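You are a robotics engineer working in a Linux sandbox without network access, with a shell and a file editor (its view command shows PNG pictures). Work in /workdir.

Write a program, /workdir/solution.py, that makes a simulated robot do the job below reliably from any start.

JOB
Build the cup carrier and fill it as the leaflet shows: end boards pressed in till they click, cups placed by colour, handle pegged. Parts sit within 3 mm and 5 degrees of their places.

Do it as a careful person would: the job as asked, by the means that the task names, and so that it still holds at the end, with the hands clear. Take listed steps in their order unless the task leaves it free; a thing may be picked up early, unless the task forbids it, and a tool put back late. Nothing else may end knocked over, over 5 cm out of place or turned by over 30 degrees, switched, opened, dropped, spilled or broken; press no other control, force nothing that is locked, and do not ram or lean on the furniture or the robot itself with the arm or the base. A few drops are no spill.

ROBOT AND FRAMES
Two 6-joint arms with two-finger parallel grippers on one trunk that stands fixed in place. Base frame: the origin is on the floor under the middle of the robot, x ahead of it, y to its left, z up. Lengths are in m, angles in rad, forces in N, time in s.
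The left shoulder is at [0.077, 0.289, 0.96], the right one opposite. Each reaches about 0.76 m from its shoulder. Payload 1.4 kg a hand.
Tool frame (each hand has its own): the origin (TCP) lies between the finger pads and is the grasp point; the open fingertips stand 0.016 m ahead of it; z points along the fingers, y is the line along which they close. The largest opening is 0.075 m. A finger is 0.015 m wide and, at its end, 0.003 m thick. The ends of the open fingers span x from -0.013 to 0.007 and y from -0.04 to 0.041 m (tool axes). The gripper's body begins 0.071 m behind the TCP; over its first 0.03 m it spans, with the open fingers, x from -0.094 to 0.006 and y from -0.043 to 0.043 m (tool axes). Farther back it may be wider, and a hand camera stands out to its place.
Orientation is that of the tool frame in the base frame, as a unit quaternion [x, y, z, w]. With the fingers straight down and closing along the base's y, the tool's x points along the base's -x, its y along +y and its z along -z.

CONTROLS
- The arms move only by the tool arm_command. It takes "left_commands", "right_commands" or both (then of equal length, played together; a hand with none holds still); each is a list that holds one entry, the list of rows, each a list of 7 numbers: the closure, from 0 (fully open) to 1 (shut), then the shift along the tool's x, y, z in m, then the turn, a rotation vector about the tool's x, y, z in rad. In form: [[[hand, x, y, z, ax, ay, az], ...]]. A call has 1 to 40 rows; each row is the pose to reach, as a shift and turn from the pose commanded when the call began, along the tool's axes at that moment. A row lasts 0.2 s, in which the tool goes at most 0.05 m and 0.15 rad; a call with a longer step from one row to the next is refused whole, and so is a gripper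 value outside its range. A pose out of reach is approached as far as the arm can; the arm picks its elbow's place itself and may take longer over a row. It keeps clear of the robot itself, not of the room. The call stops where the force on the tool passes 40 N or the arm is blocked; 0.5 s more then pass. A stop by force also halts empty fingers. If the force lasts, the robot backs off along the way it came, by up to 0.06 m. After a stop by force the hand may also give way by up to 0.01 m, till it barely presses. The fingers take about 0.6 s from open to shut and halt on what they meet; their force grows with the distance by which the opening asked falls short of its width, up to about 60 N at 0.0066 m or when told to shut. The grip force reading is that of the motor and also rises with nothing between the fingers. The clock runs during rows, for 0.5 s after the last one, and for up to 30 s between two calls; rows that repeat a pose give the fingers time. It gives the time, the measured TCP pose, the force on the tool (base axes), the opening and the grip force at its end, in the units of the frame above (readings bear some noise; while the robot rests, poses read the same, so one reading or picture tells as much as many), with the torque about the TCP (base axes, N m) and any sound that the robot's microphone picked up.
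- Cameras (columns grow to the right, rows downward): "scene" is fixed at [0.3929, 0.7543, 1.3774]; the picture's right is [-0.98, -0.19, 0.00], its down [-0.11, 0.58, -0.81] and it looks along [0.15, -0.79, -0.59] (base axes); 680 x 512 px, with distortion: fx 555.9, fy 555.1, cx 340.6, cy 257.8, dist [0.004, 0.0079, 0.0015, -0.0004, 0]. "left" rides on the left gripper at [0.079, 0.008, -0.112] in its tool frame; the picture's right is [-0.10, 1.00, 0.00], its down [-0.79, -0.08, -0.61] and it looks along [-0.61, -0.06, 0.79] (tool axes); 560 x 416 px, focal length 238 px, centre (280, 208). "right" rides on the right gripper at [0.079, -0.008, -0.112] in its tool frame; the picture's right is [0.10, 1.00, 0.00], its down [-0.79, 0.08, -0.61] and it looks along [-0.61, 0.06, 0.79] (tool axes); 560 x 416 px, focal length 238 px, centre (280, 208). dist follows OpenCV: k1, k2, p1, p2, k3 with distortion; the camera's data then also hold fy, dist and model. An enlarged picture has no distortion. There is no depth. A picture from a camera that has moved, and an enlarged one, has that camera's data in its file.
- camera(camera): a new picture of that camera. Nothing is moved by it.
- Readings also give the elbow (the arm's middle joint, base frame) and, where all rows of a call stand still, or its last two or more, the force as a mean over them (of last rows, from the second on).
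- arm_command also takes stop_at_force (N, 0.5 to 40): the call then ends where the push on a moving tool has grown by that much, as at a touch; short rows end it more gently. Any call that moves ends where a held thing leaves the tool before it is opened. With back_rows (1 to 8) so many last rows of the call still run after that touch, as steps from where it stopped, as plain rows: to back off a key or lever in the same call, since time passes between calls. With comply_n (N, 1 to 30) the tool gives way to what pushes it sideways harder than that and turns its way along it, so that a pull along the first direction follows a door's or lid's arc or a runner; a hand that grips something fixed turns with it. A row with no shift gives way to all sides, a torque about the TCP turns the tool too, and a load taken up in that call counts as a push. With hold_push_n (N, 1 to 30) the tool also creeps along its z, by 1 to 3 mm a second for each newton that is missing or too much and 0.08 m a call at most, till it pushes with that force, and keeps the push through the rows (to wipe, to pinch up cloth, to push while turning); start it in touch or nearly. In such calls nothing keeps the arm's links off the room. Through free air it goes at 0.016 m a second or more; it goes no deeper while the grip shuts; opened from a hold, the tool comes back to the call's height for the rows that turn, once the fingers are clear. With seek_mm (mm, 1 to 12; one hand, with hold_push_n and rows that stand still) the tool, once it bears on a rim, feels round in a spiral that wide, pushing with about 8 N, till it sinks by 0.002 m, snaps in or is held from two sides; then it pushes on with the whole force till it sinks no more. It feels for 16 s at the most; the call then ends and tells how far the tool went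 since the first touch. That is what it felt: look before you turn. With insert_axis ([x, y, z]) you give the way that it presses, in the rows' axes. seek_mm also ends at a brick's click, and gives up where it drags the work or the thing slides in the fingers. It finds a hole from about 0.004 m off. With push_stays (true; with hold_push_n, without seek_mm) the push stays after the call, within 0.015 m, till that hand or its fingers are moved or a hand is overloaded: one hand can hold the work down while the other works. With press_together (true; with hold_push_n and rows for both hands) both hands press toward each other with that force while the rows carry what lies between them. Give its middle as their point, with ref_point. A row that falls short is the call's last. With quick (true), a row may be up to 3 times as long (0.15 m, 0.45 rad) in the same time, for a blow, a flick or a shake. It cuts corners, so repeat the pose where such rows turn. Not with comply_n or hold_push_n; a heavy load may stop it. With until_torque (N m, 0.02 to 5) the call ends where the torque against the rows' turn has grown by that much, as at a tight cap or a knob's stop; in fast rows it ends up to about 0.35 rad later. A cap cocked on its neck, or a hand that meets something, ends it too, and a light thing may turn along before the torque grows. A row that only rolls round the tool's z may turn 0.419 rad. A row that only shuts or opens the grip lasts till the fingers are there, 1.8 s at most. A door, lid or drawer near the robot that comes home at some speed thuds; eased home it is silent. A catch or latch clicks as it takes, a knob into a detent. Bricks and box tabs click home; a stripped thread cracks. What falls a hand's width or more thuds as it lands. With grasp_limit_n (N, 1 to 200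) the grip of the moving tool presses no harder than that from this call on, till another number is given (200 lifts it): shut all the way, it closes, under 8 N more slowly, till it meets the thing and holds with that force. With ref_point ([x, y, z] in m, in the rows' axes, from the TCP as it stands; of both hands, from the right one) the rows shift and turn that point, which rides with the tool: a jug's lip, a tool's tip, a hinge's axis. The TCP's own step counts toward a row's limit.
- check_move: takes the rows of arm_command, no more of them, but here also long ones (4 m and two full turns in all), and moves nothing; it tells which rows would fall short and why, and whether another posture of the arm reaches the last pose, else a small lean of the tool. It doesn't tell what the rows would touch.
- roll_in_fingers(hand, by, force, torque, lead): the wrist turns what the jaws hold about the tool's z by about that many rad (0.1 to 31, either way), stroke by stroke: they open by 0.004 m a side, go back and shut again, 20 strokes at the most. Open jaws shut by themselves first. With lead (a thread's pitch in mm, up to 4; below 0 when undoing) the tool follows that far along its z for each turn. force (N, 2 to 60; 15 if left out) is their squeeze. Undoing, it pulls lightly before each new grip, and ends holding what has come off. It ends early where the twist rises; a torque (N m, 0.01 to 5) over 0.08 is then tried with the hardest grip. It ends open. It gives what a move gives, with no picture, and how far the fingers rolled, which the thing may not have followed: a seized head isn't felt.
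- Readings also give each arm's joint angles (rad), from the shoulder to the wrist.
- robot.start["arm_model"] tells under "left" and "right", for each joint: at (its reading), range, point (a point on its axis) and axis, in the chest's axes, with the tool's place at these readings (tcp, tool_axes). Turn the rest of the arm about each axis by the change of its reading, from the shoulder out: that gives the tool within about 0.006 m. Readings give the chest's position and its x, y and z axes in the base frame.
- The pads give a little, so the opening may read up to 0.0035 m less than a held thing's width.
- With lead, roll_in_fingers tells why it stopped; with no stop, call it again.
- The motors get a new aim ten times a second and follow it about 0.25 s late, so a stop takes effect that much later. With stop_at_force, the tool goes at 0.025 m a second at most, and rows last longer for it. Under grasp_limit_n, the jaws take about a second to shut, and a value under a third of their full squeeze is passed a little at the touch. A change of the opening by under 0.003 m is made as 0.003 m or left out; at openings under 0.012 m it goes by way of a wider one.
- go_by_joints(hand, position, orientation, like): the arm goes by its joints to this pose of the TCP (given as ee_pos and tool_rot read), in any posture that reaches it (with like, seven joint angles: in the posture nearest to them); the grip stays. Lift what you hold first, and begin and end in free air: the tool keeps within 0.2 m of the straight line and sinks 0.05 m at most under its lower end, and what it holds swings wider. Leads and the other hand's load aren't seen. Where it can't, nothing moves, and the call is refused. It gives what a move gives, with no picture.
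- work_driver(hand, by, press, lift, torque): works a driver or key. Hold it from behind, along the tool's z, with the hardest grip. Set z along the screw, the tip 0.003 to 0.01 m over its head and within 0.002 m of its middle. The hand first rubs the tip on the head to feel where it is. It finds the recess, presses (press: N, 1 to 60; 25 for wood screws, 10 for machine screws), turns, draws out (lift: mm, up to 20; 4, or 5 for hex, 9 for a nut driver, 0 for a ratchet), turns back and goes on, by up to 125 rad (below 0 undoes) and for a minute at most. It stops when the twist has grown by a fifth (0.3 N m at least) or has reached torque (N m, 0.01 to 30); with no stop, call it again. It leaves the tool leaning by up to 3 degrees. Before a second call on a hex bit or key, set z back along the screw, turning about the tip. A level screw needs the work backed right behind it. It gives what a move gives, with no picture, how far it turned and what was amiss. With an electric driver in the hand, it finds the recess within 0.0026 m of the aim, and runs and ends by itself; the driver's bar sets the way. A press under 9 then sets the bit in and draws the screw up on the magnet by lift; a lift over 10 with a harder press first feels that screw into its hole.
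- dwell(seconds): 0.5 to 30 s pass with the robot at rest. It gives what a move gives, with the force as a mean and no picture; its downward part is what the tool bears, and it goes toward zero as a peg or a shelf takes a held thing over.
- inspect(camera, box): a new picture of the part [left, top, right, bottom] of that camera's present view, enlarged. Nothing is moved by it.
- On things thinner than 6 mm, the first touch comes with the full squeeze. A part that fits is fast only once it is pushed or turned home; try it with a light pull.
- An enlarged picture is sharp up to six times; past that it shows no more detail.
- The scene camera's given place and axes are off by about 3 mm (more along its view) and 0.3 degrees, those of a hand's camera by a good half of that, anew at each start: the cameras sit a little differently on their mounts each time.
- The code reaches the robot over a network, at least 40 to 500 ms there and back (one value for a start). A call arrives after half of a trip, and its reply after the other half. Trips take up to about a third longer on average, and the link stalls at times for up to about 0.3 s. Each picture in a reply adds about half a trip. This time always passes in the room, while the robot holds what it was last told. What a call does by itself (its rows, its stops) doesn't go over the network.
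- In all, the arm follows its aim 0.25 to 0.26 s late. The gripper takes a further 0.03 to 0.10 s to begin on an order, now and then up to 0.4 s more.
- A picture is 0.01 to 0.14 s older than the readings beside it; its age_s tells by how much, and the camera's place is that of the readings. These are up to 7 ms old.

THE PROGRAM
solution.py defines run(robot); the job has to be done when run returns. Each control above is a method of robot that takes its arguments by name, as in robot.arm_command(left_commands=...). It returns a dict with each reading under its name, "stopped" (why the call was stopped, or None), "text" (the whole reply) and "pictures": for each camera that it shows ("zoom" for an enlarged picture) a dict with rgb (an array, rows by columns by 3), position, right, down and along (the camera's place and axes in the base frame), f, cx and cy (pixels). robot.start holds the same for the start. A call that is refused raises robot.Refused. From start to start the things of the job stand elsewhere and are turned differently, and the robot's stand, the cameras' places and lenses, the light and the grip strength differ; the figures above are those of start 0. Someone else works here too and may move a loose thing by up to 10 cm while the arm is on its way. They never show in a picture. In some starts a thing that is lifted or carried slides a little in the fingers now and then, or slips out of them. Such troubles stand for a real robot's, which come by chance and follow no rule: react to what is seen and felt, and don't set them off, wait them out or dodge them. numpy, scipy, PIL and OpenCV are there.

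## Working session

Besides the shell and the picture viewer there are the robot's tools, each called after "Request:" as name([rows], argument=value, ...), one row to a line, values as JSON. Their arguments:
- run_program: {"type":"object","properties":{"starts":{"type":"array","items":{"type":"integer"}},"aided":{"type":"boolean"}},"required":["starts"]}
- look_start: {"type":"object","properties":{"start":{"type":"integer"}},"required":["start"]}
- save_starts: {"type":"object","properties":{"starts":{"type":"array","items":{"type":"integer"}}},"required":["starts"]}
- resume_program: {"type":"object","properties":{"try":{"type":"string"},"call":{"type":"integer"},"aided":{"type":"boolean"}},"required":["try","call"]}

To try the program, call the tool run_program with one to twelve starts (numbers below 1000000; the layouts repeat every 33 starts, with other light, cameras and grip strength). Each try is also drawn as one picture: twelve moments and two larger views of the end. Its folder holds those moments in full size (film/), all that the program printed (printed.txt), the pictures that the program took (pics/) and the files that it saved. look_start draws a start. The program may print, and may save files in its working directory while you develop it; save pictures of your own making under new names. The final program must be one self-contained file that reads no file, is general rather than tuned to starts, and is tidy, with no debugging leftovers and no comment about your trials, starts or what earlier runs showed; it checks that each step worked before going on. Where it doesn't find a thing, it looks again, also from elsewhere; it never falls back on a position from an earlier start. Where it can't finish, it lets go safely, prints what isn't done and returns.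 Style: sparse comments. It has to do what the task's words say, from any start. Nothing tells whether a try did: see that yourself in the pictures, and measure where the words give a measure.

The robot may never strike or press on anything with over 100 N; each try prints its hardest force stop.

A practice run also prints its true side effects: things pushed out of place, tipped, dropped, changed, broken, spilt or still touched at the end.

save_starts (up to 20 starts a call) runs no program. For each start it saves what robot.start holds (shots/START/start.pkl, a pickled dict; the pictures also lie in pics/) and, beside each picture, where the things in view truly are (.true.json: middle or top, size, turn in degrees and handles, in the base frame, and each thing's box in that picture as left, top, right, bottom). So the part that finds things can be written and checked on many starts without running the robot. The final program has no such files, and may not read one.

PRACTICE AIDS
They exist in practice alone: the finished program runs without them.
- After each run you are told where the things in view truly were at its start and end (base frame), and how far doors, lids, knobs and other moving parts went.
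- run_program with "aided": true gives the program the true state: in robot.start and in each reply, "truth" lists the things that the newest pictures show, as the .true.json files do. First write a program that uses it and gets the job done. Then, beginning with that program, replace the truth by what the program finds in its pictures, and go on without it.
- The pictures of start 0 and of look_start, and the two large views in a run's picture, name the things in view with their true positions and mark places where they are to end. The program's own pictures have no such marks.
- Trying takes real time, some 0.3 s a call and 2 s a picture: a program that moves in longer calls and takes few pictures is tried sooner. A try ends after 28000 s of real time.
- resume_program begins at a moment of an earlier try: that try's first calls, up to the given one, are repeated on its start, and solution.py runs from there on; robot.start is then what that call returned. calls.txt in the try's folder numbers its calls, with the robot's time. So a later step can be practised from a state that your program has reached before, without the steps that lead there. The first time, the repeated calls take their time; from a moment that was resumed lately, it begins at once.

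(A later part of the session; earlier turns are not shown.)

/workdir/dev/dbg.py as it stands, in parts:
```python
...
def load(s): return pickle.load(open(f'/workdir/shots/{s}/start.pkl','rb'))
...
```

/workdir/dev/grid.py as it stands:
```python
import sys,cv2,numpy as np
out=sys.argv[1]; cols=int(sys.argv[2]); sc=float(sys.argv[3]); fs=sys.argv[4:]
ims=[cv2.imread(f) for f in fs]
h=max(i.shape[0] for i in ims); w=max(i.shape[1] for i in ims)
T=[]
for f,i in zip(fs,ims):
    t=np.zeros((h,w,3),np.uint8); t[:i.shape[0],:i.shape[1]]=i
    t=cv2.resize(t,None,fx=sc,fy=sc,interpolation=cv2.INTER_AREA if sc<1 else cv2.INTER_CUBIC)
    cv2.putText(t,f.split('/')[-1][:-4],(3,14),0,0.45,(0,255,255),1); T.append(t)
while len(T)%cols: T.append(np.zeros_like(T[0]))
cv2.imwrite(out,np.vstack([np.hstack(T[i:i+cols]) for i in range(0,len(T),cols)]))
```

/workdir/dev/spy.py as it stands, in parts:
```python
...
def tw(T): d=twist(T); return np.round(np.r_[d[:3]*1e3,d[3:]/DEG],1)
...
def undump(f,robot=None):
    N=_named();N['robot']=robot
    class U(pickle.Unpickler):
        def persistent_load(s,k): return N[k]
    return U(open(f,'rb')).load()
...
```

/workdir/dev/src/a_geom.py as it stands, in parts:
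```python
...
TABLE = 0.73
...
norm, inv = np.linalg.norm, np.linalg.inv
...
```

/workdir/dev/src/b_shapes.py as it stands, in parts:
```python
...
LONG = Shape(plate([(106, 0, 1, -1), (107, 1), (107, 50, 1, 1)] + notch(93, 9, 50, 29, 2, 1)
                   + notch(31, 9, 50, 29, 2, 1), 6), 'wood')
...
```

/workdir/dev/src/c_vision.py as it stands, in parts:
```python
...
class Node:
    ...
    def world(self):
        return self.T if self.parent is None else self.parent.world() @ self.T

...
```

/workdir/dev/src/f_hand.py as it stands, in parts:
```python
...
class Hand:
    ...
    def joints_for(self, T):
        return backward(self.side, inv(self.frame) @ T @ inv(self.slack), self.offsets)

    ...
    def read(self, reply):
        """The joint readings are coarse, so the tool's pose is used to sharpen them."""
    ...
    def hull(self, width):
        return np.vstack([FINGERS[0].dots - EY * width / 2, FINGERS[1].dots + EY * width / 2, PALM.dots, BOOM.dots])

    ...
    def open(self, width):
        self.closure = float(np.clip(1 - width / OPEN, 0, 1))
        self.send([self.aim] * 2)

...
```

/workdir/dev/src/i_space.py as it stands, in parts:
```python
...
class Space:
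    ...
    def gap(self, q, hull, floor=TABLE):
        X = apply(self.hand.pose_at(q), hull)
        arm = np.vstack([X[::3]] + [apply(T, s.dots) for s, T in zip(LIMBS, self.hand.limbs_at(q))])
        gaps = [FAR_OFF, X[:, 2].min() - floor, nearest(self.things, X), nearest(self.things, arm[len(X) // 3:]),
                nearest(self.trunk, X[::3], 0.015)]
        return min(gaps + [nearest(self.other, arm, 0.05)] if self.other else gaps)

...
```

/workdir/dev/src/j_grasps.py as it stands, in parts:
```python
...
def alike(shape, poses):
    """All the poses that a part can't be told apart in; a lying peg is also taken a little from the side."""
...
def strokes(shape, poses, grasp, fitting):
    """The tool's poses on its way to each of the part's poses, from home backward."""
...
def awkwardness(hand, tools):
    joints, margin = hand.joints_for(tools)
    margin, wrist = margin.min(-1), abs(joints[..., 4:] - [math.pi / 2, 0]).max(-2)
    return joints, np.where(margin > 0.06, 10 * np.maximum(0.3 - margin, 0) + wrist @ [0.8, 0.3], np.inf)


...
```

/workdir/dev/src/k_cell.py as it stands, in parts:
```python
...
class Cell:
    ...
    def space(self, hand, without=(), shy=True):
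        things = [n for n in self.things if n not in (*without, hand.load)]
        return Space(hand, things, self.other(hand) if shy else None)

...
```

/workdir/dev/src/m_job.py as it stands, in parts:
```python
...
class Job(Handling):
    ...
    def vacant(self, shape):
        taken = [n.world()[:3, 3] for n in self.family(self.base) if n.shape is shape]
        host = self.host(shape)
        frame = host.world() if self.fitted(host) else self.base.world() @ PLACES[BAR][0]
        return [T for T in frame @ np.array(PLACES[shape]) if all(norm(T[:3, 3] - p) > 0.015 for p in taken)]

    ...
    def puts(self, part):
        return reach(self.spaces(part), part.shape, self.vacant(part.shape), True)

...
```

```bash
cd /workdir/runs/022_start1; sed -n 252,312p log.txt | cut -c1-200; sed -n 385,435p log.txt | cut -c1-200 | grep -v again
```

```text
336 630s PLAN blue cup right True 2.0 [ -2.2   0.   72.    0.  180.    0. ] 0.03 0.0137108369647246 [ 0.7582  0.8279  1.3009  0.9831  1.572  -0.4877]
337 639s travel right [1, 2, 1]
341 647s look [1.8] [0.81] 4 [-1.   1.8  3.1 -0.1 -0.  -0.1] [0.74]
343 649s look [3.4] [0.77] 2 [-0.4 -0.4 -1.3 -0.1 -0.5 -0. ] [0.76]
344 652s at [-1.6 -0.9 -2.2  0.  -0.3  0. ]
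345 655s shut 0.0483 [-0.5 -0.4  0.   0.2  0.  -0.1]
346 658s travel right [0, 2, 4]
348 667s watch (2.500071349555383, 527) [ 0.1754 -0.2345 -0.0653]
348 667s travel left [0, 2, 4]
352 679s look [2.4, 2.3] [0.77, 0.78] 13 [ 1.9 -2.2  0.4 -0.   0.5 -0.3] [ 1.9 -0.7 -1.2  0.3  0.2  0. ] [0.61]
352 679s      seen [ 2.3 -1.5 62.6  0.3  1.6  0.1] [-0.5 -0.3 -0.6] [ 0.8  0.  -0.7 -0.6  1.3  0. ]
355 682s look [2.6, 2.5] [0.79, 0.78] 10 [-0.8  0.5 -0.5  0.1 -0.1 -0.1] [ 0.4  0.3  0.9  0.1 -0.   0. ] [0.67]
355 682s      seen [ 3.3  2.2 44.6  0.6 -1.   0.1] [ 3.4  2.6 -0.7] [ 0.3  0.2 -0.1 -1.1  0.  -0.1]
356 685s      again [ 2.2  0.9 48.  -0.1 -0.4  0.3] [-0.3 -2.  -1. ]
357 686s      again [ 0.6  0.3 46.9  0.2 -0.2  0.1] [ 0.1  0.5 -0.7]
358 688s      in [ 1.9  0.5 33.9  0.1 -0.3  0.2] [ 0.8  0.1 -0.2]
361 691s look [2.8, 3.3] [0.78, 0.8] 13 [ 0.5 -0.8  0.9 -0.4  0.2  0.2] [ 0.8 -0.7 -0.4 -0.1  0.  -0. ] [0.71]
361 691s      seen [-2.2 -1.4  5.3 -0.2  1.4 -0.4] [ 0.1 -0.3 -0.1] [ 1.3 -0.2 -1.8 -0.4  1.1  0.1]
362 694s      again [-1.7 -0.1  1.   0.   0.3  0.1] [ 0.5  0.7 -1.3]
363 695s      again [-2.8  0.6  3.   0.1  0.6  0.2] [ 0.1  0.7 -2.4]
364 697s      again [-0.5  0.6  0.4 -0.1  0.2  0.3] [1.1 1.2 1.1]
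366 697s look [2.9, 3.4] [0.77, 0.81] 15 [ 0.  -0.5 -0.2 -0.4  0.1 -0.1] [ 0.6 -0.1 -0.5  0.1 -0.  -0. ] [0.7]
366 697s      seen [-0.5  0.7  0.7  0.5  0.2  0.4] [1.1 1.2 1.1] [ 1.4 -0.3 -1.9 -0.7  1.1  0. ]
371 704s look [3.4, 3.4] [0.78, 0.8] 28 [-0.4 -0.2 -1.6  0.7 -0.7  0.2] [ 0.  -0.7  0.2 -0.2  0.1 -0. ] [0.74]
371 704s      seen [ 2.2  1.1 -0.1  0.3  0.2  0. ] [ 1.5  0.7 -0.7] [0. 0. 0. 0. 0. 0.]
371 704s SITS blue cup 0.0025733103833920513
372 708s at [-1.9 -1.2 -5.3  0.4 -0.7 -0. ]
373 710s shut 0.0483 [-1.1 -0.8 -3.1  0.3 -0.3  0. ]
375 710s look [2.8, 3.4] [0.77, 0.81] 18 [ 0.6  0.2  1.8 -0.4  0.3  0. ] [ 0.2 -0.  -0.3 -0.1  0.1  0. ] [0.72]
375 710s      seen [0.8 1.6 0.3 0.6 0.9 0.1] [ 0.9 -0.8  1.8] [ 0.6 -0.   0.9 -0.5  0.9  0. ]
376 713s      again [ 0.2  1.3 -0.3  0.3  0.2  0.1] [1.4 1.7 0.1]
377 714s      again [ 0.6  1.4  0.1  0.  -0.4  0.1] [1.9 1.9 0. ]
378 715s      again [-0.   0.5  0.6  0.1 -0.   0. ] [ 0.   0.8 -0.3]
380 715s look [2.9, 3.4] [0.76, 0.81] 9 [-0.8  0.4  0.1 -0.1  0.  -0.1] [-0.1  0.1  0.2  0.1  0.  -0.1] [0.72]
380 715s      seen [1.2 1.1 0.7 0.1 0.1 0.2] [ 0.   0.8 -0.3] [ 0.7 -0.   0.7 -0.5  1.  -0. ]
381 718s      again [ 1.8  1.1 -0.2  0.1 -0.1  0.2] [1.4 1.2 0.1]
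382 719s      again [ 0.6  0.6 -0.1  0.   0.   0. ] [ 1.3  1.  -0.3]
384 719s look [2.9, 3.4] [0.78, 0.81] 9 [-0.1  0.3 -0.7 -0.   0.1 -0.2] [ 0.5  0.5  0.5  0.2 -0.1 -0. ] [0.71]
384 719s      seen [ 0.6  0.8  0.5  0.1 -0.   0.1] [ 1.3  1.  -0.3] [ 0.6 -0.   0.8 -0.5  0.9 -0. ]
389 726s look [3.4, 3.4] [0.78, 0.81] 24 [ 0.1 -0.8 -0.4  0.5 -0.2  0.2] [ 0.  -0.9 -0.4 -0.2  0.1  0. ] [0.74]
389 726s      seen [1.7 0.5 0.  0.3 0.2 0. ] [ 0.7 -0.3 -0.1] [0. 0. 0. 0. 0. 0.]
389 726s SITS blue cup 0.002009782007957248
391 731s at [-0.8 -0.2 -1.4  0.2 -0.1 -0.2]
392 733s shut 0.0483 [-1.2 -0.2 -1.5  0.3 -0.2 -0.2]
394 733s look [2.8, 3.4] [0.76, 0.8] 16 [ 0.8  0.1  1.1 -0.4  0.4 -0. ] [ 0.2  0.3 -0.3  0.   0.  -0.1] [0.72]
394 733s      seen [ 0.2  0.6  0.5  0.3  1.2 -0. ] [ 0.3 -0.2  2.2] [ 0.1 -0.1 -0.1 -0.2  1.   0. ]
396 733s look [2.9, 3.4] [0.77, 0.8] 14 [-0.1  0.1  0.1 -0.1  0.1 -0. ] [ 0.1  0.2  0.   0.1 -0.1 -0. ] [0.71]
396 733s      seen [ 0.4  0.8  0.3  0.5  1.2 -0.2] [ 0.3 -0.2  2.2] [ 0.1 -0.1 -0.  -0.2  0.9  0. ]
401 741s look [3.5, 3.4] [0.78, 0.8] 28 [-0.6 -0.3 -1.7  0.4 -0.7 -0.1] [-0.1 -0.1 -0.7  0.1  0.  -0.1] [0.75]
401 741s      seen [ 2.2  0.1  0.1  0.2  0.1 -0. ] [-0.3  0.8 -1.7] [0. 0. 0. 0. 0. 0.]
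401 741s SITS blue cup 0.0023176653964955326
402 745s at [-1.2 -0.5 -3.3  0.1 -0.5 -0. ]
403 748s shut 0.0483 [-0.2 -0.  -0.2  0.  -0.1 -0. ]
405 748s look [2.9, 3.4] [0.77, 0.81] 17 [ 1.1  0.1  1.6 -0.4  0.3 -0.2] [ 0.3  0.6 -0.4  0.2 -0.   0. ] [0.71]
405 748s      seen [0.6 0.5 0.3 0.3 0.7 0.1] [-1.4 -1.6  0.4] [-0.6 -0.  -1.7  0.1  0.5  0. ]
407 748s look [2.9, 3.4] [0.77, 0.8] 14 [-0.3  0.1  0.1 -0.   0.1 -0.1] [ 0.2  0.2  0.5  0.1 -0.   0. ] [0.72]
407 748s      seen [0.9 0.6 0.2 0.3 0.7 0.2] [-1.4 -1.6  0.4] [-0.7  0.  -1.7  0.1  0.4  0. ]
412 756s look [3.5, 3.4] [0.78, 0.79] 27 [-1.4  0.1 -2.   0.5 -0.6  0.1] [-0.4 -0.6  0.2 -0.1  0.1 -0. ] [0.75]
412 756s      seen [ 3.5 -0.7  0.   0.3  0.1 -0. ] [-0.1  0.2 -0.7] [0. 0. 0. 0. 0. 0.]
412 756s SITS blue cup 0.0037784862760133335
412 756s checkpoint
502 924s PLAN white cup right True 1.2 [ -3.2   0.   73.    0.  168.    0. ] 0.03 0.013499203720556397 [ 0.7823  0.8651  1.2076  0.8415  1.5189 -0.1979]
503 930s travel right [2, 2, 0]
506 938s look [1.7] [0.86] 3 [-0.5  1.1  3.4 -0.3 -0.1  0.1] [0.88]
508 940s look [3.1] [0.87] 1 [ 0.8  0.1  0.1 -0.2 -0.1  0. ] [0.87]
509 943s at [-0.6  1.1 -1.4 -0.1 -0.2 -0.1]
510 946s shut 0.0479 [-0.4  0.8 -0.1  0.1 -0.4 -0.5]
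513 956s travel right [0, 2, 3]
515 966s watch (2.795987330566605, 239) [ 0.1336 -0.2555 -0.083 ]
515 966s travel left [0, 1, 0]
518 974s look [2.3, 2.3] [0.73, 0.8] 19 [ 0.5 -0.9 -3.4  0.   0.5 -0.1] [ 1.1 -0.7 -0.6  0.   0.3  0.1] [0.76]
518 974s      seen [-5.4 -2.3 60.9  0.3  1.3  0.1] [ 2.   2.1 -1.2] [ 0.6  0.2  0.7 -0.3  0.1  0.1]
521 978s look [2.3, 2.5] [0.72, 0.79] 15 [ 0.  -0.5 -0.2  0.1  0.2 -0. ] [-0.1 -0.3 -0.4  0.   0.1 -0. ] [0.77]
521 978s      seen [ 0.5 -2.3 48.3 -0.2  0.2 -0. ] [ 0.7  1.7 -0.2] [ 0.4  0.2  0.9 -0.3  0.1  0.1]
523 982s      in [-0.8 -0.6 33.2 -0.2 -0.   0. ] [ 0.   0.4 -0.9]
526 985s look [2.6, 3.2] [0.67, 0.78] 18 [0.3 0.5 1.4 0.  0.3 0.1] [-0.3 -0.  -0.1  0.   0.1 -0.1] [0.74]
526 985s      seen [ 0.7  0.3  6.  -0.1 -0.2 -0. ] [ 0.  -0.1  0.1] [ 0.4  0.2  0.9 -0.4 -0.2  0.1]
530 989s look [2.7, 3.3] [0.67, 0.78] 18 [-0.4 -0.  -0.8 -0.1  0.2 -0. ] [-0.2 -0.1 -0.2  0.1 -0.  -0. ] [0.74]
530 989s      seen [ 0.7  0.1  1.9  0.  -0.  -0.1] [-1.7 -2.8 -1.2] [ 0.3  0.2  1.2 -0.4 -0.3  0.2]
535 996s look [3.1, 3.3] [0.69, 0.78] 26 [-0.8 -0.1  0.4  0.3 -0.5  0. ] [-0.2 -0.9 -0.1 -0.2  0.1  0.2] [0.79]
535 996s      seen [ 1.6  0.2  0.8  0.1  0.3 -0. ] [ 0.   0.7 -1. ] [0. 0. 0. 0. 0. 0.]
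535 996s SITS white cup 0.002128479484702406
536 1000s at [-2.4  1.  -2.9  0.2 -0.4 -0.2]
537 1002s shut 0.0479 [-1.5  0.9 -1.2  0.1 -0.3 -0.1]
539 1002s look [2.6, 3.3] [0.66, 0.79] 22 [ 0.9 -0.4 -0.  -0.2  0.6 -0. ] [ 0.6  0.2  0.3  0.1 -0.1 -0.1] [0.75]
539 1002s      seen [ 1.   0.5  1.6  0.3  0.6 -0.1] [0.8 1.1 2.1] [-0.5  0.2  0.6 -0.2  0.3  0.1]
543 1006s look [2.7, 3.3] [0.65, 0.77] 23 [-0.4  0.  -1.3  0.1  0.1 -0.1] [-0.1  0.  -0.2  0.1 -0.  -0.1] [0.73]
543 1006s      seen [ 1.   0.4  1.9  0.2 -0.1 -0.1] [ 0.4  1.4 -0.2] [-0.5  0.3  0.7 -0.2  0.2  0.1]
548 1013s look [3.1, 3.3] [0.68, 0.78] 30 [-0.6 -0.3  1.1  0.4 -0.6 -0. ] [-0.2 -0.9 -0.  -0.2  0.   0.2] [0.79]
548 1013s      seen [ 1.5  0.4  0.9  0.1  0.4 -0. ] [-0.7  1.3 -0.9] [0. 0. 0. 0. 0. 0.]
548 1013s SITS white cup 0.002217656369264136
549 1017s at [-4.4  0.7 -3.7  0.3 -0.7 -0.3]
550 1019s shut 0.0479 [-3.9  0.7 -2.7  0.3 -0.6 -0.2]
552 1019s look [2.5, 3.3] [0.67, 0.78] 38 [ 0.8 -0.3  0.2 -0.4  0.5 -0. ] [ 0.7  0.2  0.5  0.1 -0.2 -0.1] [0.76]
552 1019s      seen [ 1.1  0.5  1.5  0.3  0.8 -0.1] [-0.7 -1.8  2. ] [ 1.9  0.2  2.  -0.3  0.9  0.1]
560 1029s look [2.7, 3.3] [0.65, 0.78] 30 [-0.5  0.1 -0.4  0.  -0.   0.1] [-0.6 -0.1 -0.3  0.   0.1 -0. ] [0.75]
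560 1029s      seen [ 0.7  0.4  1.8  0.1  0.2 -0.1] [0.1 0.1 2. ] [ 1.9  0.2  2.1 -0.3  1.4  0.1]
565 1036s look [3.1, 3.3] [0.68, 0.78] 31 [-0.3 -0.3  0.1  0.4 -0.6  0. ] [-0.  -0.7 -0.1 -0.2 -0.   0.1] [0.78]
565 1036s      seen [ 1.1  0.6  0.7  0.1  0.2 -0. ] [-1.3 -1.6 -1.1] [0. 0. 0. 0. 0. 0.]
565 1036s SITS white cup 0.0016361479691664063
565 1036s checkpoint
```

```bash
cd /workdir/runs; for d in 022_start*; do echo $d; grep -E "SITS .*cup|review" $d/log.txt | awk '{ if ($3=="SITS") printf "%s:%s %.1f  ", $1,$4,$6*1000; else print "\n"$0 }' | cut -c1-400; echo; done
```

```text
022_start0

022_start1
371:blue 2.6  389:blue 2.0  401:blue 2.3  412:blue 3.8  447:green 0.8  502:green 1.6  535:white 2.1  548:white 2.2  565:white 1.6  611:blue 1.1  652:white 1.9  

022_start12

022_start15
404:green 1.0  438:blue 2.3  462:blue 1.7  500:green 1.5  542:blue 1.1  575:white 0.6  611:white 1.0  

022_start16
380:green 1.0  427:green 1.8  479:blue 2.7  496:blue 1.7  537:white 0.8  579:blue 1.3  632:white 0.9  

022_start5
343:green 2.1  368:green 1.3  406:green 2.9  431:green 2.0  443:green 2.0  455:green 1.9  487:blue 3.5  510:blue 1.9  554:blue 4.8  580:blue 3.9  628:white 0.8  672:white 1.5  726:blue 1.0  
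922 1419s review [('long slat', 0.9), ('long slat', 0.4), ('long slat', 1.3), ('cross slat', 0.3), ('cross slat', 0.2), ('end board', 0.4), ('end board', 0.5), ('green cup', 1.2), ('green cup', 1.8), ('blue cup', 1.7), ('blue cup', 2.1), ('white cup', 1.5), ('white cup', 0.7), ('handle bar', 1.5), ('peg', 0.3), ('peg', 0.4)]
```

```bash
cd /workdir/dev; python -c "
import pickle
s,L=pickle.load(open('../runs/011_start1/z.pkl','rb'))
for t in L[2]['tr']: print(t)
"; cat ../runs/022_start5/printed.txt | tail -20; ls ../runs/022_start5 | grep -v -E "look|ck0"
```

```text
{'name': 'carrier base', 'centre': [0.449, -0.005, 0.737], 'size': [0.232, 0.154, 0.014], 'yaw': 9.0, 'tilt': 0, 'foot_top_z': [0.73, 0.744]}
{'name': 'long slat', 'centre': [0.536, 0.221, 0.761], 'size': [0.214, 0.006, 0.05], 'yaw': -21.0, 'tilt': 0, 'foot_top_z': [0.736, 0.786]}
{'name': 'long slat', 'centre': [0.523, 0.188, 0.761], 'size': [0.214, 0.006, 0.05], 'yaw': -21.0, 'tilt': 0, 'foot_top_z': [0.736, 0.786]}
{'name': 'long slat', 'centre': [0.51, 0.154, 0.761], 'size': [0.214, 0.006, 0.05], 'yaw': -21.0, 'tilt': 0, 'foot_top_z': [0.736, 0.786]}
{'name': 'cross slat', 'centre': [0.562, 0.289, 0.757], 'size': [0.008, 0.148, 0.042], 'yaw': -111.0, 'tilt': 0, 'foot_top_z': [0.736, 0.778]}
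{'name': 'cross slat', 'centre': [0.549, 0.255, 0.757], 'size': [0.008, 0.148, 0.042], 'yaw': -111.0, 'tilt': 0, 'foot_top_z': [0.736, 0.778]}
{'name': 'tall tea cup', 'centre': [0.388, -0.175, 0.766], 'size': [0.049, 0.048, 0.072], 'yaw': 101.0, 'tilt': 0, 'foot_top_z': [0.73, 0.802]}
{'name': 'tall tea cup', 'centre': [0.407, -0.3, 0.766], 'size': [0.049, 0.048, 0.072], 'yaw': -160.0, 'tilt': 0, 'foot_top_z': [0.73, 0.802]}
{'name': 'tall tea cup', 'centre': [0.363, -0.426, 0.766], 'size': [0.049, 0.048, 0.072], 'yaw': 133.0, 'tilt': 0, 'foot_top_z': [0.73, 0.802]}
{'name': 'tall tea cup', 'centre': [0.469, -0.153, 0.766], 'size': [0.049, 0.048, 0.072], 'yaw': -124.0, 'tilt': 0, 'foot_top_z': [0.73, 0.802]}
{'name': 'tall tea cup', 'centre': [0.581, -0.162, 0.766], 'size': [0.049, 0.048, 0.072], 'yaw': -103.0, 'tilt': 0, 'foot_top_z': [0.73, 0.802]}
{'name': 'tall tea cup', 'centre': [0.524, -0.273, 0.766], 'size': [0.049, 0.048, 0.072], 'yaw': -42.0, 'tilt': 0, 'foot_top_z': [0.73, 0.802]}
{'name': 'handle bar', 'centre': [0.631, -0.345, 0.738], 'size': [0.244, 0.014, 0.016], 'yaw': -85.0, 'tilt': 0, 'foot_top_z': [0.73, 0.746]}
{'name': 'handle peg', 'centre': [0.405, -0.5, 0.737], 'size': [0.014, 0.014, 0.049], 'yaw': 46.0, 'tilt': 90, 'foot_top_z': [0.73, 0.744]}
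{'name': 'handle peg', 'centre': [0.457, -0.372, 0.737], 'size': [0.014, 0.014, 0.049], 'yaw': 55.0, 'tilt': 90, 'foot_top_z': [0.73, 0.744]}
{'name': 'end board', 'centre': [0.588, 0.356, 0.805], 'size': [0.008, 0.148, 0.138], 'yaw': -111.0, 'tilt': 0, 'foot_top_z': [0.736, 0.874]}
the carrier is built, filled and pegged
calls.txt
film
film.png
log.txt
moves.pkl
pics
printed.txt
solution.py
```

```bash
cd /workdir/runs/022_start5; n=$(grep -n "^455 " log.txt | head -1 | cut -d: -f1); sed -n "$n,\$p" log.txt | grep -v " again \[" | head -90 | cut -c1-180
```

```text
455 703s look [2.4, 3.8] [0.76, 0.83] 11 [-1.  -0.3 -0.6  0.1 -0.1  0.1] [ 0.3 -0.5 -0.4 -0.1 -0.1 -0. ] [0.75]
455 703s      seen [ 1.8 -0.5  0.5 -0.3 -0.1  0. ] [ 0.2 -0.3 -0.9] [0. 0. 0. 0. 0. 0.]
455 703s SITS green cup 0.0019024823006321323
455 703s checkpoint
455 703s PLAN blue cup right True 4.7 [ -3.2   0.   73.    0.  168.    0. ] 0.03 0.005184871254284235 [ 0.7173  0.7338  1.4345  0.9479  1.3621 -1.5719]
456 710s travel right [1, 2, 0]
459 716s look [1.7] [0.84] 5 [-1.9  2.5  1.5 -0.2 -0.4  0. ] [0.84]
461 718s look [3.0] [0.82] 1 [ 0.2  0.1  0.2 -0.2 -0.2  0. ] [0.83]
462 721s at [-2.   2.4 -2.1 -0.2 -0.2  0.1]
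463 724s shut 0.0481 [-0.2  2.1  0.6 -0.1  0.1 -0.2]
464 726s travel right [0, 2, 5]
466 738s watch (2.484576540686982, 527) [ 0.1754 -0.2345 -0.0653]
466 738s travel left [0, 1, 0]
469 743s look [2.1, 2.3] [0.8, 0.74] 11 [ 1.4 -0.   0.5  0.2  0.3 -0.1] [ 1.  -0.2 -1.3  0.   0.4 -0.1] [0.65]
469 743s      seen [ 3.  -4.5 60.4 -0.6  0.2  0.5] [-1.9 -1.6 -0.8] [ 0.7  0.2 -0.5  0.4 -0.1 -0. ]
472 746s look [2.3, 2.5] [0.8, 0.74] 12 [-0.6  0.4  0.4 -0.  -0.  -0. ] [ 0.4  0.7  1.1  0.1 -0.1 -0.2] [0.66]
472 746s      seen [ 0.4  0.  48.3 -0.  -0.1  0.1] [ 0.5  1.6 -0.8] [ 0.9  0.2 -0.9  0.1  0.1 -0.1]
473 748s      in [ 1.1 -0.9 33.6 -0.1  0.3  0.4] [ 0.2 -0.5 -0.2]
476 750s look [2.6, 3.2] [0.8, 0.79] 11 [-0.2 -0.8 -0.5 -0.  -0.1  0. ] [-0.  -0.6  0.2 -0.   0.   0. ] [0.7]
476 750s      seen [ 4.2 -0.   6.4  0.8 -2.6  0.1] [-0.1 -0.4 -0.4] [ 0.5  0.3 -1.  -0.5 -2.5  0.1]
482 756s look [2.7, 3.4] [0.78, 0.79] 11 [-0.1 -0.   0.3 -0.1 -0.  -0.1] [ 0.1 -0.  -0.   0.1  0.1  0. ] [0.69]
482 756s      seen [ 0.4  0.4  0.9 -0.  -0.4  0.1] [-1.4 -0.9 -0.3] [ 0.7  0.2 -1.2 -0.3 -2.6  0.1]
487 762s look [3.2, 3.4] [0.8, 0.78] 21 [-0.1 -0.4 -0.9  0.4 -0.   0. ] [ 0.3 -0.4  0.7 -0.1  0.   0.1] [0.74]
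487 762s      seen [-3.2 -0.9  0.9  0.   0.  -0. ] [-0.7  0.4 -0.6] [0. 0. 0. 0. 0. 0.]
487 762s SITS blue cup 0.003466019779217516
489 766s at [-0.5 -1.4 -2.9  0.4  0.2 -0.1]
490 768s shut 0.0481 [-0.3 -0.3 -0.9  0.1  0.1  0. ]
492 768s look [2.7, 3.3] [0.81, 0.79] 13 [ 0.3  0.3  0.6 -0.2 -0.1 -0.1] [ 0.1  0.1 -0.2  0.2  0.  -0.1] [0.71]
492 768s      seen [-3.4  0.2  0.8  0.7 -0.1  0.1] [0.3 0.6 2.3] [ 0.1  0.1  0.4 -0.6 -0.   0.1]
497 772s look [2.7, 3.4] [0.79, 0.8] 11 [ 0.2 -0.  -0.8  0.  -0.1 -0. ] [ 0.1 -0.1 -0.2  0.1  0.  -0. ] [0.73]
497 772s      seen [ 2.   0.7  0.5  0.4 -1.7  0.1] [ 1.9  1.5 -2. ] [-0.3  0.2  1.2 -0.8 -1.9  0.2]
505 780s look [2.7, 3.3] [0.8, 0.79] 11 [ 0.6  0.1  0.6 -0.2  0.1  0.1] [-0.  -0.3 -0.6 -0.   0.  -0.1] [0.7]
505 780s      seen [-1.1 -0.4  1.3 -0.3  0.2 -0.1] [ 1.4 -0.1  2.9] [ 0.   0.1  0.6 -0.4 -1.9  0.1]
510 785s look [3.2, 3.3] [0.81, 0.78] 17 [-0.8 -0.8 -0.3  0.3 -0.1  0. ] [ 0.2 -0.1  1.5  0.  -0.   0. ] [0.75]
510 785s      seen [-1.5 -1.   0.7  0.1  0.  -0. ] [-0.8  0.6 -1.2] [0. 0. 0. 0. 0. 0.]
510 785s SITS blue cup 0.0019114202249722724
511 788s at [-0.8 -1.1 -2.2  0.4  0.2 -0.2]
512 791s shut 0.0481 [-0.9 -1.4 -1.5  0.5  0.2 -0.2]
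514 791s look [2.7, 3.3] [0.79, 0.79] 12 [ 0.6  0.2  0.3 -0.2  0.2  0. ] [ 0.1 -0.6 -1.1 -0.1  0.1  0.2] [0.67]
514 791s      seen [ 4.9 -1.7  1.1  0.3 -2.3  0.1] [-0.6 -1.1  2.7] [-2.2 -0.2  1.5 -0.6 -2.8  0.2]
524 801s look [2.8, 3.4] [0.78, 0.79] 17 [-0.2  0.2 -0.3 -0.1 -0.3 -0.2] [-0.   0.3 -0.1  0.2  0.  -0.1] [0.66]
524 801s      seen [-2.1  0.7  1.9  0.1  1.3  0.6] [ 0.3 -0.1 -0.6] [-1.4  0.2 -0.2 -0.6 -1.5  0.1]
534 811s look [2.7, 3.3] [0.79, 0.79] 14 [ 0.4 -0.1  0.2 -0.1  0.2  0.1] [ 0.1 -0.3 -0.  -0.  -0.  -0.1] [0.65]
534 811s      seen [-1.5 -0.6  1.5  0.  -0.3 -0.3] [0.9 0.6 5.9] [-2.   0.3  0.5 -0.8 -2.4  0.2]
539 815s look [2.7, 3.4] [0.78, 0.79] 15 [ 0.5 -0.1 -0.1 -0.   0.1 -0.1] [ 0.  -0.4 -0.8  0.   0.1  0.1] [0.65]
539 815s      seen [-1.4 -0.9  1.8 -0.3 -0.1  0.2] [-0.6 -2.7  3.7] [-1.5  0.1 -0.3 -0.5 -2.6  0.1]
549 824s look [2.7, 3.4] [0.79, 0.79] 11 [ 0.2  0.  -0.3 -0.   0.2  0.1] [ 0.2 -0.3 -0.1 -0.1 -0.   0. ] [0.65]
549 824s      seen [-1.3 -1.1  1.8 -0.4 -0.2 -0.1] [ 0.9 -0.4  7.3] [-1.6  0.3 -0.1 -0.4 -3.4  0.1]
554 830s look [3.2, 3.4] [0.8, 0.77] 24 [-1.  -0.7  0.4  0.4 -0.5  0.1] [ 0.2  0.3  2.4  0.  -0.1 -0.1] [0.74]
554 830s      seen [-4.7 -0.9  0.6  0.1 -0.  -0. ] [ 0.9  0.5 -0.8] [0. 0. 0. 0. 0. 0.]
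554 830s SITS blue cup 0.004812335168846914
557 835s at [-2.7 -1.6 -1.6  0.1 -0.3 -0.3]
558 837s shut 0.0481 [-2.5 -1.7 -1.6  0.1 -0.3 -0.3]
560 837s look [2.7, 3.3] [0.79, 0.79] 12 [-0.2  0.5  0.1 -0.2  0.2 -0.1] [-0.1  0.3 -0.2  0.1  0.   0. ] [0.67]
560 837s      seen [-1.8 -0.9  1.4  0.7 -0.2  0.5] [0.6 0.  2.6] [ 0.3  0.1  1.2 -0.7 -0.1  0.1]
565 841s look [2.7, 3.3] [0.78, 0.79] 17 [ 0.3 -0.1  0.1 -0.1  0.  -0.1] [-0.5 -0.1 -0.8  0.1  0.2 -0.1] [0.65]
565 841s      seen [-1.9 -0.4  1.4 -0.3 -0.1  0.3] [-0.9 -2.2 -0.2] [ 1.3  0.5  0.3 -0.4 -0.2  0.1]
575 850s look [2.7, 3.3] [0.78, 0.8] 13 [ 0.   0.1 -0.1  0.   0.1  0. ] [ 0.1  0.1  0.2  0.  -0.1 -0. ] [0.65]
575 850s      seen [-0.5 -0.6  1.5 -0.3  0.1 -0.4] [-1.  -1.8  1.9] [ 0.4  0.7  0.9 -0.2 -0.5  0. ]
580 856s look [3.1, 3.3] [0.8, 0.78] 18 [-0.7 -0.2  0.1  0.3 -0.3 -0. ] [ 0.4  0.3  1.4  0.  -0.1  0.1] [0.74]
580 856s      seen [-3.7 -1.   0.6  0.1  0.  -0. ] [ 0.3  0.  -0.6] [0. 0. 0. 0. 0. 0.]
580 856s SITS blue cup 0.003860208199039244
580 856s checkpoint
580 856s PLAN white cup right True 1.4 [ -3.2   0.   73.    0.  168.    0. ] 0.03 0.013330472569014819 [ 0.8362  0.8406  1.2392  0.8693  1.4462 -0.6478]
581 861s travel right [2, 2, 0]
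584 871s look [1.7] [0.87] 5 [-1.1  1.9  3.3 -0.3 -0.2 -0.1] [0.88]
586 873s look [3.0] [0.87] 1 [ 0.5 -0.1  0.6 -0.2 -0.1  0.1] [0.87]
588 876s at [-0.7  1.  -0.7  0.2 -0.1 -0.2]
589 879s shut 0.0477 [-0.1  0.5 -0.2  0.1 -0.2 -0.2]
592 889s travel right [0, 2, 4]
594 899s watch (4.24422143928299, 898) [ 0.2152 -0.2664 -0.1401]
594 899s travel left [0, 1, 0]
597 905s look [2.2, 3.0] [0.79, 0.83] 13 [ 0.7 -0.8 -3.5  0.2  0.2  0.1] [ 0.8  1.2 -1.  -0.3 -0.1  0.1] [0.79]
597 905s      seen [-3.  -0.5 63.   0.   0.7  0.2] [ 1.   1.2 -0.8] [ 1.3 -0.   0.2 -0.2  0.2  0.1]
600 907s look [2.3, 3.2] [0.78, 0.83] 11 [-0.1 -0.1  0.7  0.1  0.2  0.1] [ 0.3 -0.3  0.2 -0.  -0.  -0. ] [0.77]
600 907s      seen [ 0.2 -0.  46.7  0.1  0.1  0.1] [ 0.1  0.6 -0.2] [ 1.2 -0.   0.4 -0.2  0.1  0. ]
601 910s      in [-1.8 -0.5 32.1 -0.   0.1 -0.1] [-0.8 -0.5 -0.6]
604 912s look [2.6, 4.0] [0.74, 0.83] 13 [-0.4  0.1  0.3 -0.2  0.1 -0. ] [-0.4 -0.2 -0.1  0.1  0.2 -0.1] [0.69]
604 912s      seen [ 1.1 -0.2  4.7 -0.  -0.3  0.1] [ 0.  -0.2 -0.9] [ 1.3 -0.   0.2 -0.2 -0.   0.1]
610 917s look [2.6, 4.0] [0.74, 0.83] 14 [-0.5  0.2  0.1  0.1  0.1 -0.1] [-0.2 -0.2  0.5  0.1  0.1 -0. ] [0.69]
610 917s      seen [ 1.7  0.7  0.7  0.2 -0.   0. ] [-1.6 -1.   2.1] [ 0.8  0.   1.1 -0.4  0.   0.1]
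613 919s look [2.7, 4.0] [0.75, 0.83] 14 [-0.9  0.5 -0.5  0.2 -0.  -0.1] [-0.2 -0.1  0.5  0.   0.   0. ] [0.71]
613 919s      seen [ 1.6  0.7  0.8  0.  -0.1 -0. ] [1.  2.2 0.5] [ 0.8  0.   1.  -0.5  0.   0.1]
623 928s look [2.6, 4.0] [0.74, 0.83] 16 [ 1.  -0.9  0.3 -0.3 -0.2  0.2] [ 0.8 -0.1 -0.7  0.   0.  -0.1] [0.7]
623 928s      seen [-0.7 -0.4  1.7  0.2  0.1 -0.2] [-0.3  0.7  2.8] [ 1.3 -0.   0.2 -0.4  0.6  0.1]
628 934s look [3.1, 4.0] [0.77, 0.83] 19 [-0.6 -0.   0.2  0.4 -0.  -0.1] [-0.2 -0.5  0.4 -0.   0.1  0.1] [0.82]
628 934s      seen [ 0.3 -0.   0.6  0.2  0.1 -0. ] [ 1.   1.6 -1.1] [0. 0. 0. 0. 0. 0.]
628 934s SITS white cup 0.0008168926212089366
628 934s checkpoint
628 934s PLAN white cup right True 2.8 [ -4.    0.   73.3   0.  157.    0. ] 0.03 0.008608269927305873 [ 0.7457  0.8557  1.2429  0.6153  1.477  -0.2023]
```

```bash
cd /workdir/dev; cp -r src bak/src_022; tail -25 ../runs/022_start12/log.txt | cut -c1-200; cat > t47.py <<'E'
exec(open('dbg.py').read())
job,n=undump('../runs/022_start12/ck0073.pkl')
h=job.hands[0];p=h.load
print(tw(h.grasp.T),h.grasp.fitting,h.grasp.width, tw(job.base.world()))
for T in job.vacant(LONG):
  for P in alike(LONG,[T]):
    tools=strokes(LONG,np.array([P]),h.grasp,True)
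    j,c=awkwardness(h,tools)
    sp=job.space(h,[p],False)
    print(tw(inv(job.base.world())@P),c,h.joints_for(tools)[1].min(),j[0,0],[sp.gap(q,h.hull(.02),TABLE-.02) for q in j[0]])
print(job.puts(p))
E
OMP_NUM_THREADS=1 python t47.py
```

```text
50 88s      seen [-0.9  0.8 12.   0.5 -0.2  0.1] [ 1.3 -1.  -0.9] [ 0.   0.   0.2  0.7 -0.3  0. ]
51 90s      in [-0.9 -0.3  2.4 -0.1  0.   0.3] [-2.   1.2  0.1]
52 91s      down [-0.6  0.1 -0.3  0.1 -0.2  0.3] [ 0.7 -0.5  1.8]
53 93s      pressed [-1.3 -0.2 -0.5  0.  -0.1  0.3] [-1.1  1.3  3.7]
56 94s look [1.3, 4.0] [0.76, 0.86] 2 [-0.9 -0.5  0.1  0.2 -0.1  0.2] [-0.6  0.  -0.7 -0.1  0.2  0.1] [0.75]
56 94s      seen [-0.6  0.2  1.2  0.7  0.3  0.1] [-1.7  1.9 -0.2] [ 0.3 -0.2 -0.4 -0.3  0.  -0. ]
61 99s look [1.4, 4.0] [0.8, 0.84] 2 [-0.7  0.1 -1.5 -0.1 -0.2  0. ] [ 0.1  0.4  0.2 -0.  -0.  -0. ] [0.77, 0.63, 0.55]
61 99s      seen [-0.3  0.1  0.7 -0.   0.1  0.1] [-0.3  0.5 -0.8] [0. 0. 0. 0. 0. 0.]
61 99s SITS long slat 0.0008843864882734426
61 99s checkpoint
61 99s PLAN long slat left True 1.9 [  0.8   0.   44.    0.  180.    0. ] 0.013636041809071443 0.02000811071536166 [ 0.7637  1.0793  0.9735  1.0465  1.5517 -0.6831]
62 102s travel left [0, 1, 0]
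64 108s look [1.3] [0.77] 7 [ 0.5 -0.3 -0.7  0.2 -0.2 -0. ] [0.64]
66 110s look [1.4] [0.75] 7 [-0.   0.1  0.6 -0.1  0.1  0. ] [0.61]
67 112s at [-0.1  0.4 -0.4 -0.2  0.   0. ]
68 114s shut 0.0051 [-0.6  0.3 -0.4  0.  -0.1  0.1]
69 116s travel left [0, 1, 0]
70 122s watch (1.760785208187146, 1725) [ 0.1768  0.2836 -0.1588]
70 122s travel right [0, 1, 0]
73 125s look [1.3, 2.8] [0.78, 0.72] 28 [ 0.7  2.   0.3 -0.1  0.2 -0.1] [ 1.3  0.4  0.   0.3  0.1 -0.1] [0.59]
73 125s      seen [ 0.7  4.7 16.   1.4 -5.1  0.9] [-2.3  1.7 -0.1] [ 2.4  0.1 11.7 -1.5 -5.1 -0.3]
73 125s UPSET the long slat slid in the fingers
73 125s checkpoint
73 125s travel left [5, 2, 5]
82 162s end 196 35
[   4.2    0.2   55.4   -0.4 -174.9    2.3] True 0.006 [419.7   5.  730.    0.    0.   97.7]
[  0. -62.   6.  -0.  -0.  -0.] [inf] -0.14795402205956076 [0.5172 0.901  1.2889 0.835  1.504  2.207 ] [0.03, 0.03]
[  0. -62.   6.  -0.   0. 180.] [inf] -0.8820558373954488 [ 0.6952  1.4394  0.2393  1.5017  1.5939 -0.7574] [np.float64(0.02723155995996417), 0.03]
[ 0.  0.  6. -0. -0. -0.] [inf] -0.2365271723646054 [0.6059 0.7258 1.614  0.6805 1.5103 2.2955] [0.03, 0.03]
[  0.   0.   6.  -0.   0. 180.] [inf] 0.0585039432619715 [ 0.7835  1.2286  0.6504  1.3041  1.5861 -0.6695] [0.03, 0.03]
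{(<__main__.Hand object at 0x7f75e0edc050>, <__main__.Grasp object at 0x7f75e1c27950>): <__main__.Option object at 0x7f75e11f3490>, (<__main__.Hand object at 0x7f75e0edc050>, <__main__.Grasp object at 0x7f75e1c27a50>): <__main__.Option object at 0x7f75e1c1b350>, (<__main__.Hand object at 0x7f75e0edc050>, <__main__.Grasp object at 0x7f75e115ea80>): <__main__.Option object at 0x7f75e115f890>, (<__main__.Hand object at 0x7f75e0edc050>, <__main__.Grasp object at 0x7f75e115eb70>): <__main__.Option object at 0x7f75e0f2c590>, (<__main__.Hand object at 0x7f75e0edc050>, <__main__.Grasp object at 0x7f75e0f103d0>): <__main__.Option object at 0x7f75e0f31d10>, (<__main__.Hand object at 0x7f75e0edc050>, <__main__.Grasp object at 0x7f75e0f104b0>): <__main__.Option object at 0x7f75e122f5d0>, (<__main__.Hand object at 0x7f75e0edc050>, <__main__.Grasp object at 0x7f75e11bbb90>): <__main__.Option object at 0x7f75e0f06200>, (<__main__.Hand object at 0x7f75e0edc050>, <__main__.Grasp object at 0x7f75e11bbd10>): <__main__.Option object at 0x7f75e0f06040>, (<__main__.Hand object at 0x7f75e0edc050>, <__main__.Grasp object at 0x7f75e121d9c0>): <__main__.Option object at 0x7f75e0f06270>, (<__main__.Hand object at 0x7f75e0edc050>, <__main__.Grasp object at 0x7f75e121d700>): <__main__.Option object at 0x7f75e0f062e0>, (<__main__.Hand object at 0x7f75e0edc050>, <__main__.Grasp object at 0x7f75e0eece10>): <__main__.Option object at 0x7f75e0f06350>, (<__main__.Hand object at 0x7f75e0edc050>, <__main__.Grasp object at 0x7f75e122e650>): <__main__.Option object at 0x7f75e0f063c0>, (<__main__.Hand object at 0x7f75e0edc050>, <__main__.Grasp object at 0x7f75e122e7d0>): <__main__.Option object at 0x7f75e0f06430>, (<__main__.Hand object at 0x7f75e0edc050>, <__main__.Grasp object at 0x7f75e11fbbd0>): <__main__.Option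 object at 0x7f75e0f064a0>, (<__main__.Hand object at 0x7f75e0edc050>, <__main__.Grasp object at 0x7f75e11f8fa0>): <__main__.Option object at 0x7f75e0f06510>, (<__main__.Hand object at 0x7f75e0f0cb90>, <__main__.Grasp object at 0x7f75e1c27950>): <__main__.Option object at 0x7f75e0f06190>, (<__main__.Hand object at 0x7f75e0f0cb90>, <__main__.Grasp object at 0x7f75e1c27a50>): <__main__.Option object at 0x7f75e0f05fd0>, (<__main__.Hand object at 0x7f75e0f0cb90>, <__main__.Grasp object at 0x7f75e115ea80>): <__main__.Option object at 0x7f75e0f065f0>, (<__main__.Hand object at 0x7f75e0f0cb90>, <__main__.Grasp object at 0x7f75e115eb70>): <__main__.Option object at 0x7f75e0f06580>, (<__main__.Hand object at 0x7f75e0f0cb90>, <__main__.Grasp object at 0x7f75e0f103d0>): <__main__.Option object at 0x7f75e0f06660>, (<__main__.Hand object at 0x7f75e0f0cb90>, <__main__.Grasp object at 0x7f75e0f104b0>): <__main__.Option object at 0x7f75e0f066d0>, (<__main__.Hand object at 0x7f75e0f0cb90>, <__main__.Grasp object at 0x7f75e11eb110>): <__main__.Option object at 0x7f75e0f06120>, (<__main__.Hand object at 0x7f75e0f0cb90>, <__main__.Grasp object at 0x7f75e11bbb90>): <__main__.Option object at 0x7f75e0f067b0>, (<__main__.Hand object at 0x7f75e0f0cb90>, <__main__.Grasp object at 0x7f75e11bbd10>): <__main__.Option object at 0x7f75e0f06820>, (<__main__.Hand object at 0x7f75e0f0cb90>, <__main__.Grasp object at 0x7f75e121d9c0>): <__main__.Option object at 0x7f75e0f06890>, (<__main__.Hand object at 0x7f75e0f0cb90>, <__main__.Grasp object at 0x7f75e121d700>): <__main__.Option object at 0x7f75e0f060b0>, (<__main__.Hand object at 0x7f75e0f0cb90>, <__main__.Grasp object at 0x7f75e0eece10>): <__main__.Option object at 0x7f75e0f05b00>, (<__main__.Hand object at 0x7f75e0f0cb90>, <__main__.Grasp object at 0x7f75e0eeceb0>):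 <__main__.Option object at 0x7f75e0f06900>, (<__main__.Hand object at 0x7f75e0f0cb90>, <__main__.Grasp object at 0x7f75e1201910>): <__main__.Option object at 0x7f75e0f06970>, (<__main__.Hand object at 0x7f75e0f0cb90>, <__main__.Grasp object at 0x7f75e122e650>): <__main__.Option object at 0x7f75e0f06ac0>, (<__main__.Hand object at 0x7f75e0f0cb90>, <__main__.Grasp object at 0x7f75e122e7d0>): <__main__.Option object at 0x7f75e0f06b30>, (<__main__.Hand object at 0x7f75e0f0cb90>, <__main__.Grasp object at 0x7f75e11fbbd0>): <__main__.Option object at 0x7f75e0f06ba0>, (<__main__.Hand object at 0x7f75e0f0cb90>, <__main__.Grasp object at 0x7f75e11f8fa0>): <__main__.Option object at 0x7f75e0f06c10>}
```

```bash
cd /workdir/dev; grep -n -B14 -A12 "UPSET the long" ../runs/022_start15/log.txt | cut -c1-190 | head -120; python grid.py v/a.png 1 1.3 ../runs/022_start12/look0073.jpg ../runs/022_start1/look0217.jpg
```

```text
120-168 298s      in [ 3.2  0.5 10.4  0.4 -0.3 -0.3] [-0.8  1.5  4.7]
121-169 302s      shaken [ 2.9  0.1  9.4 -0.  -0.6 -0.1] [0.1 0.9 6.4]
122-172 303s look [1.3, 2.5] [0.68, 0.69] 33 [ 0.9  0.5 -0.8  0.1 -0.4 -0.2] [ 1.5 -0.8 -1.   0.  -0.7 -0.2] [0.69]
123-172 303s      seen [ 3.7  1.2 11.  -0.1  0.7 -0.1] [-0.6  1.1 -1.3] [3.5 1.3 3.4 0.9 4.5 0.3]
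124-173 305s      again [ 4.   1.8 10.5  0.2 -0.2 -0.2] [ 2.9 -0.6 -1.2]
125-174 306s      again [ 3.8  1.2 11.3  0.6 -0.4 -0.2] [ 0.3  0.7 -1.1]
126-175 308s      in [ 5.3  2.1 11.   0.8 -0.8 -0.4] [0.1 1.  2.6]
127-176 311s      shaken [ 5.3  1.   8.7  0.3 -1.  -0.1] [-0.2  0.5  3.7]
128-179 312s look [1.3, 2.6] [0.67, 0.71] 27 [-0.6 -0.2 -0.1 -0.4  0.1  0. ] [-0.2 -0.3  0.9  0.  -0.2  0. ] [0.68]
129-179 312s      seen [ 4.1  0.9 10.7  0.5 -0.1  0.3] [ 0.   0.2 -1.3] [3.8 1.4 3.7 0.9 5.2 0. ]
130-180 314s      again [ 3.9  1.6 14.1  0.5 -0.7  0.1] [ 4.2 -3.3 -1.9]
131-181 315s      again [ 4.   1.4 15.8  0.4 -0.7  0. ] [-1.5  1.4  0. ]
132-182 317s      in [ 5.8  1.  10.6  0.7 -0.9 -0.1] [0.  1.4 2.2]
133-183 320s      shaken [ 5.3  1.9  8.4  0.5 -0.8 -0.1] [0.6 0.2 1.9]
134:184 322s UPSET the long slat does not go in
135-184 322s checkpoint
136-184 322s PLAN long slat left True 0.9 [  0.8   0.   44.    0.  180.    0. ] None 0.02000811071536157 [ 0.7926  1.0402  1.0612  1.0484  1.5183 -0.9214]
137-184 322s travel left [0, 1, 0]
138-185 323s watch (1.3142703416555161, 2295) [-0.095   0.3163 -0.1536]
139-187 323s look [1.3, 2.4] [0.69, 0.82] 55 [ 1.  -0.1  1.8 -0.   0.3  0.4] [-2.7  0.1  2.4 -0.1  0.8  0.2] [0.74]
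140-187 323s      seen [-0.8 -3.2 18.5  0.5  0.4  0. ] [ 1.1 -1.7  0.1] [-0.1  0.1 11.5 -0.3  5.6  0. ]
141:187 323s UPSET the long slat slid in the fingers
142-187 323s checkpoint
143-187 323s PLAN long slat left True 2.4 [ -0.5  -0.1  55.4  -0.1 174.4  -0.4] None 0.03 [ 0.7717  0.9611  1.1496  0.9789  1.4366 -0.9412]
144-188 329s travel left [0, 1, 0]
145-189 330s watch (1.8969405045358105, 1538) [-0.0382  0.3022 -0.21  ]
146-189 330s travel right [0, 1, 0]
147-192 335s look [1.4, 2.5] [0.74, 0.85] 9 [ 2.2 -0.2 -0.7  0.5  0.5 -0.2] [ 0.8  0.2 -1.4 -0.1  0.2  0.1] [0.74]
148-192 335s      seen [ 4.4 -3.9 29.6 -0.4 -0.5 -0.5] [-1.   0.5  0.3] [-1.1 -0.   3.8 -0.1  0.2  0.1]
149-195 338s look [1.4, 2.6] [0.73, 0.85] 4 [-0.3 -0.  -0.2  0.1  0.   0.1] [-0.3 -0.   0.1 -0.   0.  -0. ] [0.74]
150-195 338s      seen [ 4.1 -2.2 15.3 -0.6 -0.7 -0.5] [-0.7  0.4 -0.5] [-1.2 -0.   4.  -0.1 -0.1  0.1]
151-196 340s      again [ 3.6 -1.  14.8 -0.4 -0.7 -0.3] [ 1.7 -0.9 -1. ]
152-197 341s      again [ 2.8 -2.1 13.4 -0.4 -0.4 -0.1] [-0.7  0.4 -0.6]
153-198 342s      in [ 4.5 -2.3  8.4 -0.1 -0.6 -0.3] [ 0.6 -0.9  2.8]
```

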